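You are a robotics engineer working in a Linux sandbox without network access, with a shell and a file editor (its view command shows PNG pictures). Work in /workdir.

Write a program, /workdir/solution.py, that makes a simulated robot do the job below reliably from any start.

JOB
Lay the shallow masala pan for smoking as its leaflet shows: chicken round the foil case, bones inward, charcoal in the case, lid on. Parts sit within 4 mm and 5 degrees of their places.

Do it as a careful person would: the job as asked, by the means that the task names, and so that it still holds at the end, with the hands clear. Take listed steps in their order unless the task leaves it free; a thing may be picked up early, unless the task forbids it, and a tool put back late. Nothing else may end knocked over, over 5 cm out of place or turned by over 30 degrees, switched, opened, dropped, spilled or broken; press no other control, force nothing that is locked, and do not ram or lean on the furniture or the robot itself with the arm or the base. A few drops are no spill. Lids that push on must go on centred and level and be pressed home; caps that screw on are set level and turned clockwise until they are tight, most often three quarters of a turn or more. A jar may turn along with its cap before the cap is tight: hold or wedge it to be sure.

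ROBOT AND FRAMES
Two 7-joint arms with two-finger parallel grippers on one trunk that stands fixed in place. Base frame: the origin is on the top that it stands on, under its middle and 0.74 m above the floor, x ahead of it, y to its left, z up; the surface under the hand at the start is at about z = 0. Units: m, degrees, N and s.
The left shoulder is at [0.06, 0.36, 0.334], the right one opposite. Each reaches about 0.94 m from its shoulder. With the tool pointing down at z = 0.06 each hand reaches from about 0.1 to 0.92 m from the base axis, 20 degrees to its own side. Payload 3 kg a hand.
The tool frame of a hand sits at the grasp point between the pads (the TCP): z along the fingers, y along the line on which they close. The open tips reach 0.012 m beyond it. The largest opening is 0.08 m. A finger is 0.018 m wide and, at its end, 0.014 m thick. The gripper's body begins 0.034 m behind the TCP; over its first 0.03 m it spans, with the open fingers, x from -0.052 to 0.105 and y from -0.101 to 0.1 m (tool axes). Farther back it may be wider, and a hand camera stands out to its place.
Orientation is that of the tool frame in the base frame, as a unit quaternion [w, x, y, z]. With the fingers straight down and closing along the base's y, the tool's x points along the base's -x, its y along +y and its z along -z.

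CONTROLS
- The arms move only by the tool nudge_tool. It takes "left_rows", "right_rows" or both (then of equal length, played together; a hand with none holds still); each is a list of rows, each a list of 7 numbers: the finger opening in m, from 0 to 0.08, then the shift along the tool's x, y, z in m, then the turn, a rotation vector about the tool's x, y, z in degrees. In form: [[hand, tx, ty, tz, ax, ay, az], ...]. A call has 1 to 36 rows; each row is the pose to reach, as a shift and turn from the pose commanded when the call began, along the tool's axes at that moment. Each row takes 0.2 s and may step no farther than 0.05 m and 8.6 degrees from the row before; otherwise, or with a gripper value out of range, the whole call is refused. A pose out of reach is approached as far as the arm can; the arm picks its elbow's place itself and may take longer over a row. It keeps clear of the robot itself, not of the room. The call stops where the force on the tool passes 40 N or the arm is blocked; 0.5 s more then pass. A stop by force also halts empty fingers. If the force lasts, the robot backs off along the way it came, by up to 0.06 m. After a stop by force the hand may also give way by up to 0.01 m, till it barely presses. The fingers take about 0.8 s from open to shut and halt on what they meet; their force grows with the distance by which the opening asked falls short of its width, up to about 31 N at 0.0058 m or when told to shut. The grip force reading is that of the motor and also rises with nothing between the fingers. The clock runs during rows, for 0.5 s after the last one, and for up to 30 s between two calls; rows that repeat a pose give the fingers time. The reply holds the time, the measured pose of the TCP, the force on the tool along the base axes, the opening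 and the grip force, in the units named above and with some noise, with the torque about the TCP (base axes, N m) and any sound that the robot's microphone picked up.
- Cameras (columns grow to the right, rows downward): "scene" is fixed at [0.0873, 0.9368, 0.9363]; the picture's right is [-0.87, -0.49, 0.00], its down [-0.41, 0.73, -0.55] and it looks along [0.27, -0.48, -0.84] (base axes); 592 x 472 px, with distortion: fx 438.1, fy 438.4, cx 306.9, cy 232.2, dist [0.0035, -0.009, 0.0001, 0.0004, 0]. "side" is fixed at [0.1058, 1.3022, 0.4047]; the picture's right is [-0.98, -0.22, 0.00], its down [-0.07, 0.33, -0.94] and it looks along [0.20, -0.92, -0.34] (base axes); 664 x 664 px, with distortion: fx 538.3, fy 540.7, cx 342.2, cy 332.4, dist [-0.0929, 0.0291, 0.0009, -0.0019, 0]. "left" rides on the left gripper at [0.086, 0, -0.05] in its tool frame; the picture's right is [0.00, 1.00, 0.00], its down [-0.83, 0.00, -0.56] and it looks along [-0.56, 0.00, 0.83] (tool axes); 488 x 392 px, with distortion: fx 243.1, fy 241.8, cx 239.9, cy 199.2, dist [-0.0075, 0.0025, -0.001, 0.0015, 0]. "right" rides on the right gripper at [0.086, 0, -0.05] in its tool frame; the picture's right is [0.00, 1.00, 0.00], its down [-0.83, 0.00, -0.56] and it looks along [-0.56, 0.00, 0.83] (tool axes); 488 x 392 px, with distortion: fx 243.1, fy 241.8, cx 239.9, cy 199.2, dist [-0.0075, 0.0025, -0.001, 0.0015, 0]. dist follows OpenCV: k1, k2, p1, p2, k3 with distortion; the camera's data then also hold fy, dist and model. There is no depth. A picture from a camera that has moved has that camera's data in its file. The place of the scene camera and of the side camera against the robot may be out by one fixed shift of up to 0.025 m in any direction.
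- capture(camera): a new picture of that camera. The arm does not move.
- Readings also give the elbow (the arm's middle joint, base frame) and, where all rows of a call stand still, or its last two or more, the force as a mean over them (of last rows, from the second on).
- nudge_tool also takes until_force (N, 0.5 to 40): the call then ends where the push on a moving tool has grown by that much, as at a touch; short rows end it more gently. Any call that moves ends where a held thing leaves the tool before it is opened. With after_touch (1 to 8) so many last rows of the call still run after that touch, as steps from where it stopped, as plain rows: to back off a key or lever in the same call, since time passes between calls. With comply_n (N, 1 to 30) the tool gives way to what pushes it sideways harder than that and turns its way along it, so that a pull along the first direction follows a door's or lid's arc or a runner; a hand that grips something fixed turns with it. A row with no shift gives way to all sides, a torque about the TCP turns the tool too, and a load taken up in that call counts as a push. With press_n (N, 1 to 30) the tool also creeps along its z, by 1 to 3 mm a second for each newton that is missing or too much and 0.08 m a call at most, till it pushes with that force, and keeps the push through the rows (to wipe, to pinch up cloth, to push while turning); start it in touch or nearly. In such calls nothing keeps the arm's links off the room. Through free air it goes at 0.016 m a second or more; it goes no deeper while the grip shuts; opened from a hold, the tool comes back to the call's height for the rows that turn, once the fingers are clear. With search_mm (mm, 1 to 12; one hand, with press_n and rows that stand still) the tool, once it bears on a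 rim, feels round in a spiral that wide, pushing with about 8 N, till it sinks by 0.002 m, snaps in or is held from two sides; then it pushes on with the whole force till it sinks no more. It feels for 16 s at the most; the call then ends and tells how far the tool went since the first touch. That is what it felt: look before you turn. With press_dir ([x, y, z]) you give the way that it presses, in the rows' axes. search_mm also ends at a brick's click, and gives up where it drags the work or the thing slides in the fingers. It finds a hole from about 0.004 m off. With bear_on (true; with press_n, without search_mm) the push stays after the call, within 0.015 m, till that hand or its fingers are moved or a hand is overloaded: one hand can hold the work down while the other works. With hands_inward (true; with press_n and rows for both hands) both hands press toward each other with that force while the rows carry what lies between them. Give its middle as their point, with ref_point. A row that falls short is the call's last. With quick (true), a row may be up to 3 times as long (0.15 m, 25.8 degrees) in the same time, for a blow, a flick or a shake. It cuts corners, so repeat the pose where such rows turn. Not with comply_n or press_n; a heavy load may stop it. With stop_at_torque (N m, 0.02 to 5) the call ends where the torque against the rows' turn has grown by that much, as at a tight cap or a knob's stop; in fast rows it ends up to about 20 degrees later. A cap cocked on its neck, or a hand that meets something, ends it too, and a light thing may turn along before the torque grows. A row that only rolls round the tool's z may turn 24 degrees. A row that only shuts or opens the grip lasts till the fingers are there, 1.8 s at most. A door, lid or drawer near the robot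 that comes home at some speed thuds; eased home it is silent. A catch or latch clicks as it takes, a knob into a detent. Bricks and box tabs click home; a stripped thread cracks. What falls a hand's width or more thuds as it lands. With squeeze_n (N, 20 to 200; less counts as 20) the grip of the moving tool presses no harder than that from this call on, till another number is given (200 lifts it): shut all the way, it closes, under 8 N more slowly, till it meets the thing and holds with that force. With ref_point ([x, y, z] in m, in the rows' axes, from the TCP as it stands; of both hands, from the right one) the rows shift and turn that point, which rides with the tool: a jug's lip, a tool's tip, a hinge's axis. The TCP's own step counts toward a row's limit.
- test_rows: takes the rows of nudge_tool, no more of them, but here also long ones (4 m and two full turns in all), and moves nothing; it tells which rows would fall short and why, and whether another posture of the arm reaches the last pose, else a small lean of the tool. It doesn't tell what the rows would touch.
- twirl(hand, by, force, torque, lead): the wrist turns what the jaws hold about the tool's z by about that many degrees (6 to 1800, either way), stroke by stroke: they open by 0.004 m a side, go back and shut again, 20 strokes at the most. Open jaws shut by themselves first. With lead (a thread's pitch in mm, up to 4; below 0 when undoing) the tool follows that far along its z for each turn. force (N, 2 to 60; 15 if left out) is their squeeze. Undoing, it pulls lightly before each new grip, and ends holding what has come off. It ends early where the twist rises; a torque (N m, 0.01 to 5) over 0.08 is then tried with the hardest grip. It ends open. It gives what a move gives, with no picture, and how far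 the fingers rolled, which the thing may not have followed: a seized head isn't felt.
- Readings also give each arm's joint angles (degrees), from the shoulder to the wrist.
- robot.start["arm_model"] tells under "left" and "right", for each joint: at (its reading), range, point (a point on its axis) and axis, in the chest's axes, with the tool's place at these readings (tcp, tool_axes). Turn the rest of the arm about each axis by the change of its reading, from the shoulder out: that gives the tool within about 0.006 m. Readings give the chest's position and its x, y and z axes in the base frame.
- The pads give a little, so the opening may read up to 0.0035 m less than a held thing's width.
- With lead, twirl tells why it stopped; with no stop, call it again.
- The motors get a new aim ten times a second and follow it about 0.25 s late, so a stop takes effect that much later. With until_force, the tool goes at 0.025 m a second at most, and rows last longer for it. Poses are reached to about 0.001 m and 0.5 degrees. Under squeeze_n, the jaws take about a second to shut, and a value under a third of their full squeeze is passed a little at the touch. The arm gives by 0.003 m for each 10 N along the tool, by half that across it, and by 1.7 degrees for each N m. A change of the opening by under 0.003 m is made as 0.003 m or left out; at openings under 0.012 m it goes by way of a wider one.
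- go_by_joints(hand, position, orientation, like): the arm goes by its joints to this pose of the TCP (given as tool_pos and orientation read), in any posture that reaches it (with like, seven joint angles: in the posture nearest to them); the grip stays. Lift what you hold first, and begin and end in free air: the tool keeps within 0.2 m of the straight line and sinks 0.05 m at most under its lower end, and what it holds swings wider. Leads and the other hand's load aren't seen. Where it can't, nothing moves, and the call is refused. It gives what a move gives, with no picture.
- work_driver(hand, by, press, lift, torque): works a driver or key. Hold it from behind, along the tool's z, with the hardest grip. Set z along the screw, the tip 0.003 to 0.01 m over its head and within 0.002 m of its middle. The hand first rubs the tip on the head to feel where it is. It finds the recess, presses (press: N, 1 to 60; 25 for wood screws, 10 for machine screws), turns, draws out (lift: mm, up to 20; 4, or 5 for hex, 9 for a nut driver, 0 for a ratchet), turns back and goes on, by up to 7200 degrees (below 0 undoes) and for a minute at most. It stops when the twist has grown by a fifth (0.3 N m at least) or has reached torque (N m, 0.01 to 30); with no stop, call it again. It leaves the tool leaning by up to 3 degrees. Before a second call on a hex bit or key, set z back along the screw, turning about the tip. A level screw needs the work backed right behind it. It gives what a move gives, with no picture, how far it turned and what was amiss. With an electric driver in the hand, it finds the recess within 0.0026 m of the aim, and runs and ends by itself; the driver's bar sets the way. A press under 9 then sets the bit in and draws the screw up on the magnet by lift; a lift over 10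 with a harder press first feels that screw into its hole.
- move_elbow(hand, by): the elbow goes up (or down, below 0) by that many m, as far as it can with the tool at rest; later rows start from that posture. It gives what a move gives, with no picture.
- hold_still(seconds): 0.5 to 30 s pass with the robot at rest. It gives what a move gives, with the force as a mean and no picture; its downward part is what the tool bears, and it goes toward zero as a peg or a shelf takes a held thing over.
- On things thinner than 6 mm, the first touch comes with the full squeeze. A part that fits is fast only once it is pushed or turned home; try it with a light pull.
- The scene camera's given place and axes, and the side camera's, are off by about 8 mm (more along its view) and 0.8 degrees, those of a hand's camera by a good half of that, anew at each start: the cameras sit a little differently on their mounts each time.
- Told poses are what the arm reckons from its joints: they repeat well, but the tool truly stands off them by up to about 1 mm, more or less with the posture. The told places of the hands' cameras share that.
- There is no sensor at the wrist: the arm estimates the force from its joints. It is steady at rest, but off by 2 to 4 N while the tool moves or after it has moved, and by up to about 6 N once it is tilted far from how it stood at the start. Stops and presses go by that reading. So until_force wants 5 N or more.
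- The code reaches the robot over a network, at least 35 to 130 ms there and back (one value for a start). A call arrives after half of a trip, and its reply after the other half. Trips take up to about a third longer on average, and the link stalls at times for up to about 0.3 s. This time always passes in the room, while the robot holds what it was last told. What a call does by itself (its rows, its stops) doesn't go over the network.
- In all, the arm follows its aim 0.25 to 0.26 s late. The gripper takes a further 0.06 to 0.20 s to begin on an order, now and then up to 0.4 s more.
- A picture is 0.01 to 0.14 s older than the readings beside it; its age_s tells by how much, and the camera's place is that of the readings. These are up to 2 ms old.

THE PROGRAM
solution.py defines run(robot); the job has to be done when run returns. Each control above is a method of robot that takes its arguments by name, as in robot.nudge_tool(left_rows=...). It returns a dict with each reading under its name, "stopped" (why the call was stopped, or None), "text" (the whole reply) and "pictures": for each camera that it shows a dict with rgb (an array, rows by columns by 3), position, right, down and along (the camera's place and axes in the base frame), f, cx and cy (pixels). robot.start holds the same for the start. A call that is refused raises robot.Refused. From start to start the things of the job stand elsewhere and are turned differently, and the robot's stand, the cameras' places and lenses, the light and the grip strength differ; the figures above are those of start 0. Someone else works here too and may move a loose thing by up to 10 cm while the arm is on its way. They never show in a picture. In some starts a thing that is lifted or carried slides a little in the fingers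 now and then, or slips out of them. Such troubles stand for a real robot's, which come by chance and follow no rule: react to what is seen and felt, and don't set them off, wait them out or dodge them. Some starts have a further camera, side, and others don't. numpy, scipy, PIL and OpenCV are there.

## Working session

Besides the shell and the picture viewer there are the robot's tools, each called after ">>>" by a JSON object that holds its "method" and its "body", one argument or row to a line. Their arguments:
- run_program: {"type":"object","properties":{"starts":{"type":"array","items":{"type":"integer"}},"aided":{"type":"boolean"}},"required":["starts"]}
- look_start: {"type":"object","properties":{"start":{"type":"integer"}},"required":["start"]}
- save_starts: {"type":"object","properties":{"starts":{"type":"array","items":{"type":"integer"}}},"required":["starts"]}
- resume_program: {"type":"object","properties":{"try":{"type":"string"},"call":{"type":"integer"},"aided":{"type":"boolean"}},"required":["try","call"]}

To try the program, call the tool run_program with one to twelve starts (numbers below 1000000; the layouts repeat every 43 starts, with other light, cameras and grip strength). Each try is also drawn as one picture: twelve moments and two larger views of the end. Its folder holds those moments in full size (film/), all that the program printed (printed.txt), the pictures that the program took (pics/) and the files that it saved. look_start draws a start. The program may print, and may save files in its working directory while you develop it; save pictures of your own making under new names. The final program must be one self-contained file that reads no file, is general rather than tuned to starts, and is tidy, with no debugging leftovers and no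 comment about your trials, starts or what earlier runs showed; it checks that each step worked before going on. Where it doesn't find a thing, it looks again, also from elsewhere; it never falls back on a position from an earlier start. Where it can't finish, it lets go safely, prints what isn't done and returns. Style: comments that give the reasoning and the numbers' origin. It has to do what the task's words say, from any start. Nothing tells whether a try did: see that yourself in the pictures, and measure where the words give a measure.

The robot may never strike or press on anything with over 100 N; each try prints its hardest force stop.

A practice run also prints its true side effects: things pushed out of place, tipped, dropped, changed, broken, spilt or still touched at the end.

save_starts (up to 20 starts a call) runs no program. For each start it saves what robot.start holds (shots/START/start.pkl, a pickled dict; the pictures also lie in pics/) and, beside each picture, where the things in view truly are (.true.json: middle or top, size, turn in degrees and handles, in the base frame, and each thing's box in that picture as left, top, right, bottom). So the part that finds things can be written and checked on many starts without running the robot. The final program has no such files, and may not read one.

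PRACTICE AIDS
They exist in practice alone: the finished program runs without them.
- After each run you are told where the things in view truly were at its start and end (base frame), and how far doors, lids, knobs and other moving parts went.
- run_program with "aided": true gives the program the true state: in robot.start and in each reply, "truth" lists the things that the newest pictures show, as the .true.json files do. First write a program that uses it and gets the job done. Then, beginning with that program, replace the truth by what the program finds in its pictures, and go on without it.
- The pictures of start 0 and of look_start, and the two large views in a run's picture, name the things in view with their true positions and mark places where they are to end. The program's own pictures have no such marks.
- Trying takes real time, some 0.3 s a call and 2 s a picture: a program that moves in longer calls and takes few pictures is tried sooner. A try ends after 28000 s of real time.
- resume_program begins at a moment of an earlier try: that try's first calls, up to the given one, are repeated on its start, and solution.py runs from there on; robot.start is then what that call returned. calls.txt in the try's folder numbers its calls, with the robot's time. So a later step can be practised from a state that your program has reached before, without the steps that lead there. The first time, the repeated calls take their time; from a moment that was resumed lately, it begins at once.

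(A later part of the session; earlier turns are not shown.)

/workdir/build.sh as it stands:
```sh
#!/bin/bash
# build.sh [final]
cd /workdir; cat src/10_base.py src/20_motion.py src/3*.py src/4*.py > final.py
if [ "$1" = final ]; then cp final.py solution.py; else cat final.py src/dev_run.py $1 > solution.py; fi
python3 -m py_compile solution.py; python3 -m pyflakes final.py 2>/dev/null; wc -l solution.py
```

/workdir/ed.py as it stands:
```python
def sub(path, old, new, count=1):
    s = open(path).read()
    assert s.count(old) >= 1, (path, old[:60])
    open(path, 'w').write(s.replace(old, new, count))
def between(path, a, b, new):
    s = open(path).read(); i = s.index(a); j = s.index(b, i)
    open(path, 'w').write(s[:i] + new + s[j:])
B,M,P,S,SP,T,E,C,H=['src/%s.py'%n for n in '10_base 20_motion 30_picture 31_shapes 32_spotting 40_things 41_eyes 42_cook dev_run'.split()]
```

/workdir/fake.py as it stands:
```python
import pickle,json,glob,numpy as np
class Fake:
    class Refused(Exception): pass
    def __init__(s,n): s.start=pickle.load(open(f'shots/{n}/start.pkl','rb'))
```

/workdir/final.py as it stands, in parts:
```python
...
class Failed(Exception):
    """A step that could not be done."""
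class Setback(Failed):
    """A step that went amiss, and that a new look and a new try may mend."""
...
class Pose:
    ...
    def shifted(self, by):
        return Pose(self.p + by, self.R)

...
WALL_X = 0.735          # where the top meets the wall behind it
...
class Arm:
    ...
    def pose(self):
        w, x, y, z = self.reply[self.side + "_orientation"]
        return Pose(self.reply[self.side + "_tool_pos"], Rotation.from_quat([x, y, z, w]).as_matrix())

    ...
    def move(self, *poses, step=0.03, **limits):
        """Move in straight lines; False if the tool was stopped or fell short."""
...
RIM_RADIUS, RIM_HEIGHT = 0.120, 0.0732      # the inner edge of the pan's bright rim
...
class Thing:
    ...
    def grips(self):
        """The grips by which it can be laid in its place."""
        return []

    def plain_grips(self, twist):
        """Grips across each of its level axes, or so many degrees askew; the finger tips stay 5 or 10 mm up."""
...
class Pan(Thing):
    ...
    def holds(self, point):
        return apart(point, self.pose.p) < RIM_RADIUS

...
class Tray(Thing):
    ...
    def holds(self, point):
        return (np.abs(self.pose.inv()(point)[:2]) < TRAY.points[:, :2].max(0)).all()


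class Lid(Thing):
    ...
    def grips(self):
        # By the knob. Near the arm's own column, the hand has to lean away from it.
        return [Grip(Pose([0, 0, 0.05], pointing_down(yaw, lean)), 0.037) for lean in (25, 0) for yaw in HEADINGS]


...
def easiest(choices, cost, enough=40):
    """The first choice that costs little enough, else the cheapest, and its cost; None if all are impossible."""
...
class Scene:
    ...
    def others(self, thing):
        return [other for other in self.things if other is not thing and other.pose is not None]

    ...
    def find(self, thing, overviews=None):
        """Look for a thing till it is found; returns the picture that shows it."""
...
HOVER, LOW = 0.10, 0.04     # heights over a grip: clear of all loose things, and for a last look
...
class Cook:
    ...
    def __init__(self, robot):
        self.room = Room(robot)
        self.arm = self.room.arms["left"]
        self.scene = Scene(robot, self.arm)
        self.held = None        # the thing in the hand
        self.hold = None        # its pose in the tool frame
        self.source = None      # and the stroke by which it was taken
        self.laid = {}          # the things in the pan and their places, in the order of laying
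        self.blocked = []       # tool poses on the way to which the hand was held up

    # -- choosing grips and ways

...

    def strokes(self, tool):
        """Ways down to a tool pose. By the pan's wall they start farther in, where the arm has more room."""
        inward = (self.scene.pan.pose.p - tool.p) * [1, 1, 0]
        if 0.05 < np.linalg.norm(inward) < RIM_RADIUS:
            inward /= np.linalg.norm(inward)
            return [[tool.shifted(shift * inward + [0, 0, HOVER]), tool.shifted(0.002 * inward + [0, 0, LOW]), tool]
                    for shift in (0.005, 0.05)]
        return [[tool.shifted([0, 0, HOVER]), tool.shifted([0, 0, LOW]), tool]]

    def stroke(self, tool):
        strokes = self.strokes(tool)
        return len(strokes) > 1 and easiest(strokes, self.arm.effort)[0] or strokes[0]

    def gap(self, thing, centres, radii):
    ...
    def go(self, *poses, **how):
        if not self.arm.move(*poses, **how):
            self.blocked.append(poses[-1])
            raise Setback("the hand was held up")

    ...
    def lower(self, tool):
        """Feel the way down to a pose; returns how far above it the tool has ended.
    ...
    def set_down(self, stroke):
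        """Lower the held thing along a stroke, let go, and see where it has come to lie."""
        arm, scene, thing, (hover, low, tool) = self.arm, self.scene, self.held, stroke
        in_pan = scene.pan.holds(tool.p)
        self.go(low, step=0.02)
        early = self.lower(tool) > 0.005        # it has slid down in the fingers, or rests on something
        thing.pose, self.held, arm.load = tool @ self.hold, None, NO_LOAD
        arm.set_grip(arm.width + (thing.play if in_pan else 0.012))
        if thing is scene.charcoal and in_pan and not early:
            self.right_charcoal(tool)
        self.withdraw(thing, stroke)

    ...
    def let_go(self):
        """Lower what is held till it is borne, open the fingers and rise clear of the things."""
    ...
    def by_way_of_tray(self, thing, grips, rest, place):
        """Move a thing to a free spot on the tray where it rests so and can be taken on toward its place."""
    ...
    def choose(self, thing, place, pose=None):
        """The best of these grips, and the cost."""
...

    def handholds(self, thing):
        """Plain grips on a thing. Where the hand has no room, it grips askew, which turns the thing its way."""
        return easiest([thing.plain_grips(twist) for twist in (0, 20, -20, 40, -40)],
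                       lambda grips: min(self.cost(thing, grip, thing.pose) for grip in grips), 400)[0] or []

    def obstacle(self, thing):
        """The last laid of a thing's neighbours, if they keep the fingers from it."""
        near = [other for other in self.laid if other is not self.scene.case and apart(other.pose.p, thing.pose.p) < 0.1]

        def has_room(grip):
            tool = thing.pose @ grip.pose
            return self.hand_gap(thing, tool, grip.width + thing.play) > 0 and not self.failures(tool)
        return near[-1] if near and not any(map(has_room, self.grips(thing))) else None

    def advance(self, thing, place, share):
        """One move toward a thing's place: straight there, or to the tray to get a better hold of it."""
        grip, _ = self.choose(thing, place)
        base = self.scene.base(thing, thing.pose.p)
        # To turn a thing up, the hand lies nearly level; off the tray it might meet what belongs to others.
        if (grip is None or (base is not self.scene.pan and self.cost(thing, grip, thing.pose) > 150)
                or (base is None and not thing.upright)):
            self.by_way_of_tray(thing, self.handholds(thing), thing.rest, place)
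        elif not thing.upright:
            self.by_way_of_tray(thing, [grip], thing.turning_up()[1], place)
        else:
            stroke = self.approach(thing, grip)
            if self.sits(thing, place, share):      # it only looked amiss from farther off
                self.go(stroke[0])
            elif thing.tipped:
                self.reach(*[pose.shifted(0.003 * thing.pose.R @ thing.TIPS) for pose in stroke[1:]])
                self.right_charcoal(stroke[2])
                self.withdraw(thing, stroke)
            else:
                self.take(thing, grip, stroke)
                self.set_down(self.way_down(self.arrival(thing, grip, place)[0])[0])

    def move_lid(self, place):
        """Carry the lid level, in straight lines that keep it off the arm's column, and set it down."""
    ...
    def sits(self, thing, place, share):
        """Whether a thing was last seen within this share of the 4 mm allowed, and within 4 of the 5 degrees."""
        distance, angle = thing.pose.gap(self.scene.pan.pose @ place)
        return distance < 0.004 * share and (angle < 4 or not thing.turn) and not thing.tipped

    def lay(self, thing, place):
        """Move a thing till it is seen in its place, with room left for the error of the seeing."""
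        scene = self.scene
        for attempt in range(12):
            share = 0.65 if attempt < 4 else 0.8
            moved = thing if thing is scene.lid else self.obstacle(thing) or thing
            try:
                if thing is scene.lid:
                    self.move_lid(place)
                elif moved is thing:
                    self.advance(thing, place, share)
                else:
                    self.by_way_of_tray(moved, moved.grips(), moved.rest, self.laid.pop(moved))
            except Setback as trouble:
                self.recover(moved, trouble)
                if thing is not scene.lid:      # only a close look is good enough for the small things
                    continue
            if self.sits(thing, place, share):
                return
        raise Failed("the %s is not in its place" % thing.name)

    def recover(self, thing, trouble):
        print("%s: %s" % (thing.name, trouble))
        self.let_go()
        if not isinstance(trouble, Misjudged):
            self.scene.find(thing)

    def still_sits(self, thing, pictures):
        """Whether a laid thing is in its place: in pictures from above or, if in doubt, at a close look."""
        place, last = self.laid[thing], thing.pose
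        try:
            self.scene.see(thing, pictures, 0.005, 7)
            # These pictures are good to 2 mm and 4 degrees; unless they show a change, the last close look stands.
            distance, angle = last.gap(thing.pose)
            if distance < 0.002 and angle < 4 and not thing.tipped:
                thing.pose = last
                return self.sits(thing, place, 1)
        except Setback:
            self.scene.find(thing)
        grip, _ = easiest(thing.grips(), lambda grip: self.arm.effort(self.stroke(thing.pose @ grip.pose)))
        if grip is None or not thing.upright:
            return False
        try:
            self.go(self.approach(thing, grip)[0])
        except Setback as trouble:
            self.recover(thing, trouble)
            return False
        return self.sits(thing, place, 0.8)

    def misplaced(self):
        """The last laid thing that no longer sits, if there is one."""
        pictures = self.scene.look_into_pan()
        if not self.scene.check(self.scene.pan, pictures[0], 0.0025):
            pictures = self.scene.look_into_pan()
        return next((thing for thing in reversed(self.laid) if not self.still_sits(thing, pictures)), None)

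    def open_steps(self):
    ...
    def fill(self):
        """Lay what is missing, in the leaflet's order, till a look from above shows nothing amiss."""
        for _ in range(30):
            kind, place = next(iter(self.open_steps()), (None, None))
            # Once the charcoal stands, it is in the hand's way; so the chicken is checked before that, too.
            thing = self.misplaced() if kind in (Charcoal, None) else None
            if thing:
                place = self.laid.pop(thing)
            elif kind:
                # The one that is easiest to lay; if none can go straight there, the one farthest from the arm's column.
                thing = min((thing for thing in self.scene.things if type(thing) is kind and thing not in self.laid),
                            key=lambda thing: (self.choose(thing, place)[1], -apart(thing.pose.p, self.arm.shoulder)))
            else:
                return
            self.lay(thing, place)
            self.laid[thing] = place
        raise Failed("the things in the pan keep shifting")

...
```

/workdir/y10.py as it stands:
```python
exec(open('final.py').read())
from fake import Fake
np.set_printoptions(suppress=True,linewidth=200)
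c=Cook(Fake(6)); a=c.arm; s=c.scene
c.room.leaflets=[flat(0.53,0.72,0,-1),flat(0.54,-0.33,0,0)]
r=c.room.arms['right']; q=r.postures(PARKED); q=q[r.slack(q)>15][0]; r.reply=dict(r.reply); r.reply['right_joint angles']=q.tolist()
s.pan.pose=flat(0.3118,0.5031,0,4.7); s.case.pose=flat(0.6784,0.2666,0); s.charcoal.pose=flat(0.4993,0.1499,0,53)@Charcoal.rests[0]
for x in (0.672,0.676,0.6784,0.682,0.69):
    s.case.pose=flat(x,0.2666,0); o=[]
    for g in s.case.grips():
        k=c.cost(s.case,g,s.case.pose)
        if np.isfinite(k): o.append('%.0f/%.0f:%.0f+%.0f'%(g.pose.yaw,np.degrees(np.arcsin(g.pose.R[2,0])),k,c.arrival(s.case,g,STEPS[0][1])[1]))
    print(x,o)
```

View /workdir/runs/058_start1090/film.png

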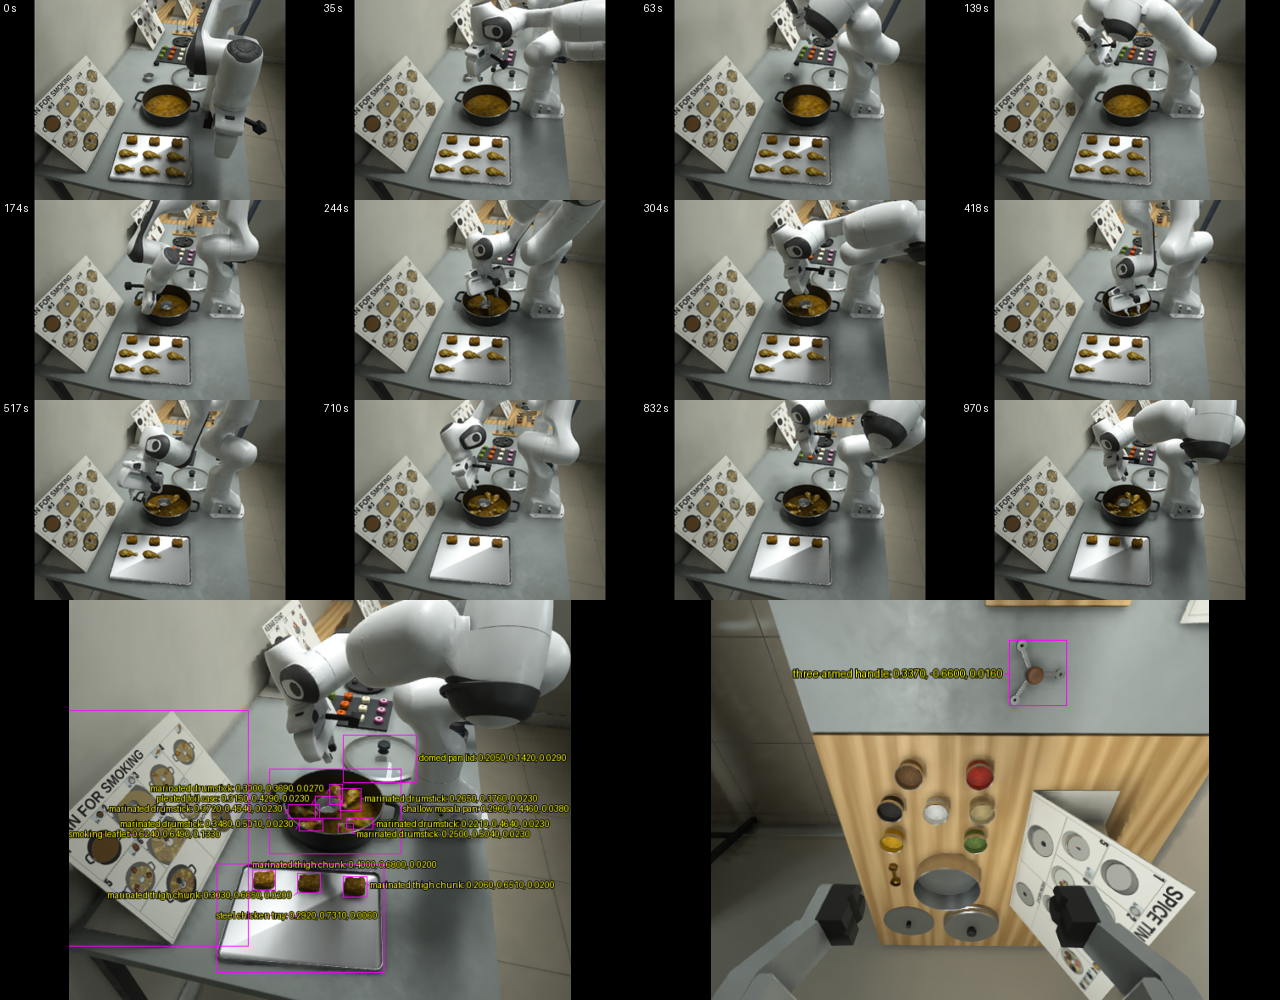

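```bash
cd /workdir && python3 - <<'E'
from ed import *
sub(C,'''        self.blocked = []       # tool poses on the way to which the hand was held up
''','''        self.blocked = []       # tool poses on the way to which the hand was held up
        self.disturbed = False  # whether a mishap may have shifted the things in the pan
''')
between(C,'    def strokes(self, tool):','    def stroke(self, tool):','''    def strokes(self, tool):
        """Ways down to a tool pose. By a wall, the pan's or the room's, they start where the arm has more room."""
        inward = (self.scene.pan.pose.p - tool.p) * [1, 1, 0]
        if 0.05 < np.linalg.norm(inward) < RIM_RADIUS:
            inward /= np.linalg.norm(inward)
        elif tool.p[0] > WALL_X - 0.1:
            inward = np.array([-1.0, 0, 0])
        else:
            return [[tool.shifted([0, 0, HOVER]), tool.shifted([0, 0, LOW]), tool]]
        return [[tool.shifted(shift * inward + [0, 0, HOVER]), tool.shifted(0.002 * inward + [0, 0, LOW]), tool]
                for shift in (0.005, 0.05)]

''')
sub(C,'''        self.go(low, step=0.02)
        early = self.lower(tool) > 0.005        # it has slid down in the fingers, or rests on something
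''','''        if not arm.move(low, step=0.02):        # folded tightly, the arm may halt short of its own shoulder
            self.blocked.append(tool)
            arm.move(hover, step=0.02)
            raise Setback("the hand was held up")
        early = self.lower(tool) > 0.005        # it has slid down in the fingers, or rests on something
        self.disturbed |= early and in_pan
''')
between(C,'    def handholds(self, thing):','    def obstacle(self, thing):','''    def handholds(self, thing):
        """Plain grips on a thing. Where the hand has no room, it grips askew, which turns the thing its way."""
        def cost(grips):
            return min((self.cost(thing, grip, thing.pose) for grip in grips), default=np.inf)
        return easiest([thing.plain_grips(twist) for twist in (0, 20, -20, 40, -40)], cost, 400)[0] or []

''')
between(C,'    def advance(self, thing, place, share):','        elif not thing.upright:','''    def advance(self, thing, place, share, stubborn):
        """One move toward a thing's place: straight there, or to the tray to get a better hold of it."""
        grip, _ = self.choose(thing, place)
        base = self.scene.base(thing, thing.pose.p)
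        # To turn a thing up, the hand lies nearly level; off the tray it might meet what belongs to others.
        unfit = grip is None or (base is None and not thing.upright)
        awkward = unfit or (stubborn if base is self.scene.pan else self.cost(thing, grip, thing.pose) > 150)
        handholds = self.handholds(thing) if awkward else []
        if unfit or handholds:
            self.by_way_of_tray(thing, handholds, thing.rest, place)
''')
between(C,'    def lay(self, thing, place):','    def still_sits(','''    def lay(self, thing, place):
        """Move a thing till it is seen in its place, with room left for the error of the seeing.

        False if it is put off, because the pan has to be checked first.
        """
        scene, stubborn = self.scene, False
        for attempt in range(12):
            share = 0.65 if attempt < 4 else 0.8
            in_pan = scene.pan.holds(thing.pose.p)
            if attempt and self.disturbed and not in_pan and thing is not scene.lid:
                return False
            moved = thing if thing is scene.lid else self.obstacle(thing) or thing
            try:
                if thing is scene.lid:
                    self.move_lid(place)
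                elif moved is thing:
                    self.advance(thing, place, share, stubborn)
                else:
                    self.by_way_of_tray(moved, moved.grips(), moved.rest, self.laid.pop(moved))
            except Setback as trouble:
                # What defies its usual grip in the pan may lean on something; the next try is by a plain one.
                stubborn = in_pan and not stubborn
                self.recover(moved, trouble)
                if thing is not scene.lid:      # only a close look is good enough for the small things
                    continue
            if self.sits(thing, place, share):
                return True
        raise Failed("the %s is not in its place" % thing.name)

    def recover(self, thing, trouble):
        print("%s: %s" % (thing.name, trouble))
        where = self.arm.pose.p
        self.let_go()
        if not isinstance(trouble, Misjudged):
            self.scene.find(thing)
        self.disturbed |= any(map(self.scene.pan.holds, (where, thing.pose.p)))

''')
sub(C,'''        return next((thing for thing in reversed(self.laid) if not self.still_sits(thing, pictures)), None)
''','''        thing = next((thing for thing in reversed(self.laid) if not self.still_sits(thing, pictures)), None)
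        self.disturbed = thing is not None
        return thing
''')
sub(C,"thing = self.misplaced() if kind in (Charcoal, None) else None","thing = self.misplaced() if kind in (Charcoal, None) or self.disturbed else None")
sub(C,'''            self.lay(thing, place)
            self.laid[thing] = place
''','''            if self.lay(thing, place):
                self.laid[thing] = place
''')
sub(C,"for _ in range(30):","for _ in range(40):")
E
./build.sh; python3 y10.py; cat x8.py; python3 - <<'E'
import glob,re
n=0;sl=[]
for f in sorted(glob.glob('/workdir/runs/0[45]*/dev.txt')):
    t=open(f).read()
    if 'INJECT' in t or 'RESULT' in t: continue
    n+=1
    for m in re.finditer(r'(\d+) \d+s +!! (\w+) it has slipped',t):
        if m.group(2) in('advance','move_lid'): sl.append((f[14:27],m.group(1),m.group(2)))
print(n,sl)
E
```

```text
1825 solution.py
0.672 ['180/0:90+166', '180/-20:7+inf', '45/45:102+34', '-45/45:104+34', '0/45:51+34', '180/0:90+176']
0.676 ['180/0:106+166', '180/-20:23+inf', '45/45:118+34', '-45/45:120+34', '0/45:67+34', '180/0:106+176']
0.6784 ['180/0:116+166', '180/-20:32+inf', '0/45:77+34', '180/0:116+176']
0.682 ['180/-20:47+inf', '0/45:91+34']
0.69 ['180/-20:79+inf']

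# test of the recovery: the harness opens the fingers shortly before a thing is down
DROPPED = set(); RND = np.random.default_rng()
_lower = Cook.lower
def _lower2(s, tool):
    t = s.held
    if t is not None and (id(t), s.scene.pan.holds(tool.p)) not in DROPPED and RND.random() < (0.35 if t.name == 'drumstick' else 0.6):
        DROPPED.add((id(t), s.scene.pan.holds(tool.p))); h = RND.uniform(0.012, 0.032); arm = s.arm
        arm.move(tool.shifted([0, 0, h]), step=0.005); DEV(' !! DROP', t.name, round(h, 3))
        arm.set_grip(arm.width + 0.008); arm.opening = 0
        arm.load = NO_LOAD; raise Setback("it has slipped out of the fingers")
    return _lower(s, tool)
Cook.lower = _lower2
def _rec(s, t, e): pass
_recover = Cook.recover
def _recover2(s, t, e):
    import io, contextlib
    with contextlib.redirect_stdout(io.StringIO()): _recover(s, t, e)
Cook.recover = _recover2
99 [('053_start1047', '85', 'advance'), ('055_start1055', '172', 'advance'), ('055_start1055', '313', 'advance'), ('055_start1055', '469', 'advance'), ('055_start1055', '676', 'advance'), ('055_start1055', '796', 'move_lid'), ('055_start1056', '108', 'advance'), ('055_start1056', '181', 'advance'), ('055_start1056', '285', 'advance'), ('055_start1056', '397', 'advance'), ('055_start1056', '443', 'advance'), ('055_start1056', '481', 'advance'), ('055_start1056', '567', 'advance'), ('055_start1056', '644', 'advance'), ('055_start1057', '107', 'advance'), ('055_start1057', '238', 'advance'), ('055_start1057', '351', 'advance'), ('055_start1057', '513', 'advance'), ('055_start1059', '90', 'advance'), ('055_start1059', '145', 'advance'), ('055_start1059', '226', 'advance'), ('055_start1059', '287', 'advance'), ('055_start1059', '347', 'advance'), ('055_start1059', '427', 'advance'), ('055_start1059',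 '482', 'advance'), ('055_start1059', '526', 'advance'), ('055_start1059', '679', 'advance'), ('055_start1059', '854', 'move_lid'), ('055_start1060', '88', 'advance'), ('055_start1060', '280', 'advance'), ('055_start1060', '328', 'advance'), ('055_start1060', '415', 'advance'), ('055_start1060', '487', 'advance'), ('055_start1060', '524', 'advance'), ('055_start1060', '611', 'advance'), ('055_start1060', '694', 'advance'), ('055_start1062', '155', 'advance'), ('055_start1062', '296', 'advance'), ('055_start1062', '356', 'advance'), ('055_start1062', '411', 'advance'), ('055_start1062', '584', 'advance'), ('055_start1062', '786', 'move_lid'), ('056_start1080', '230', 'advance')]
```

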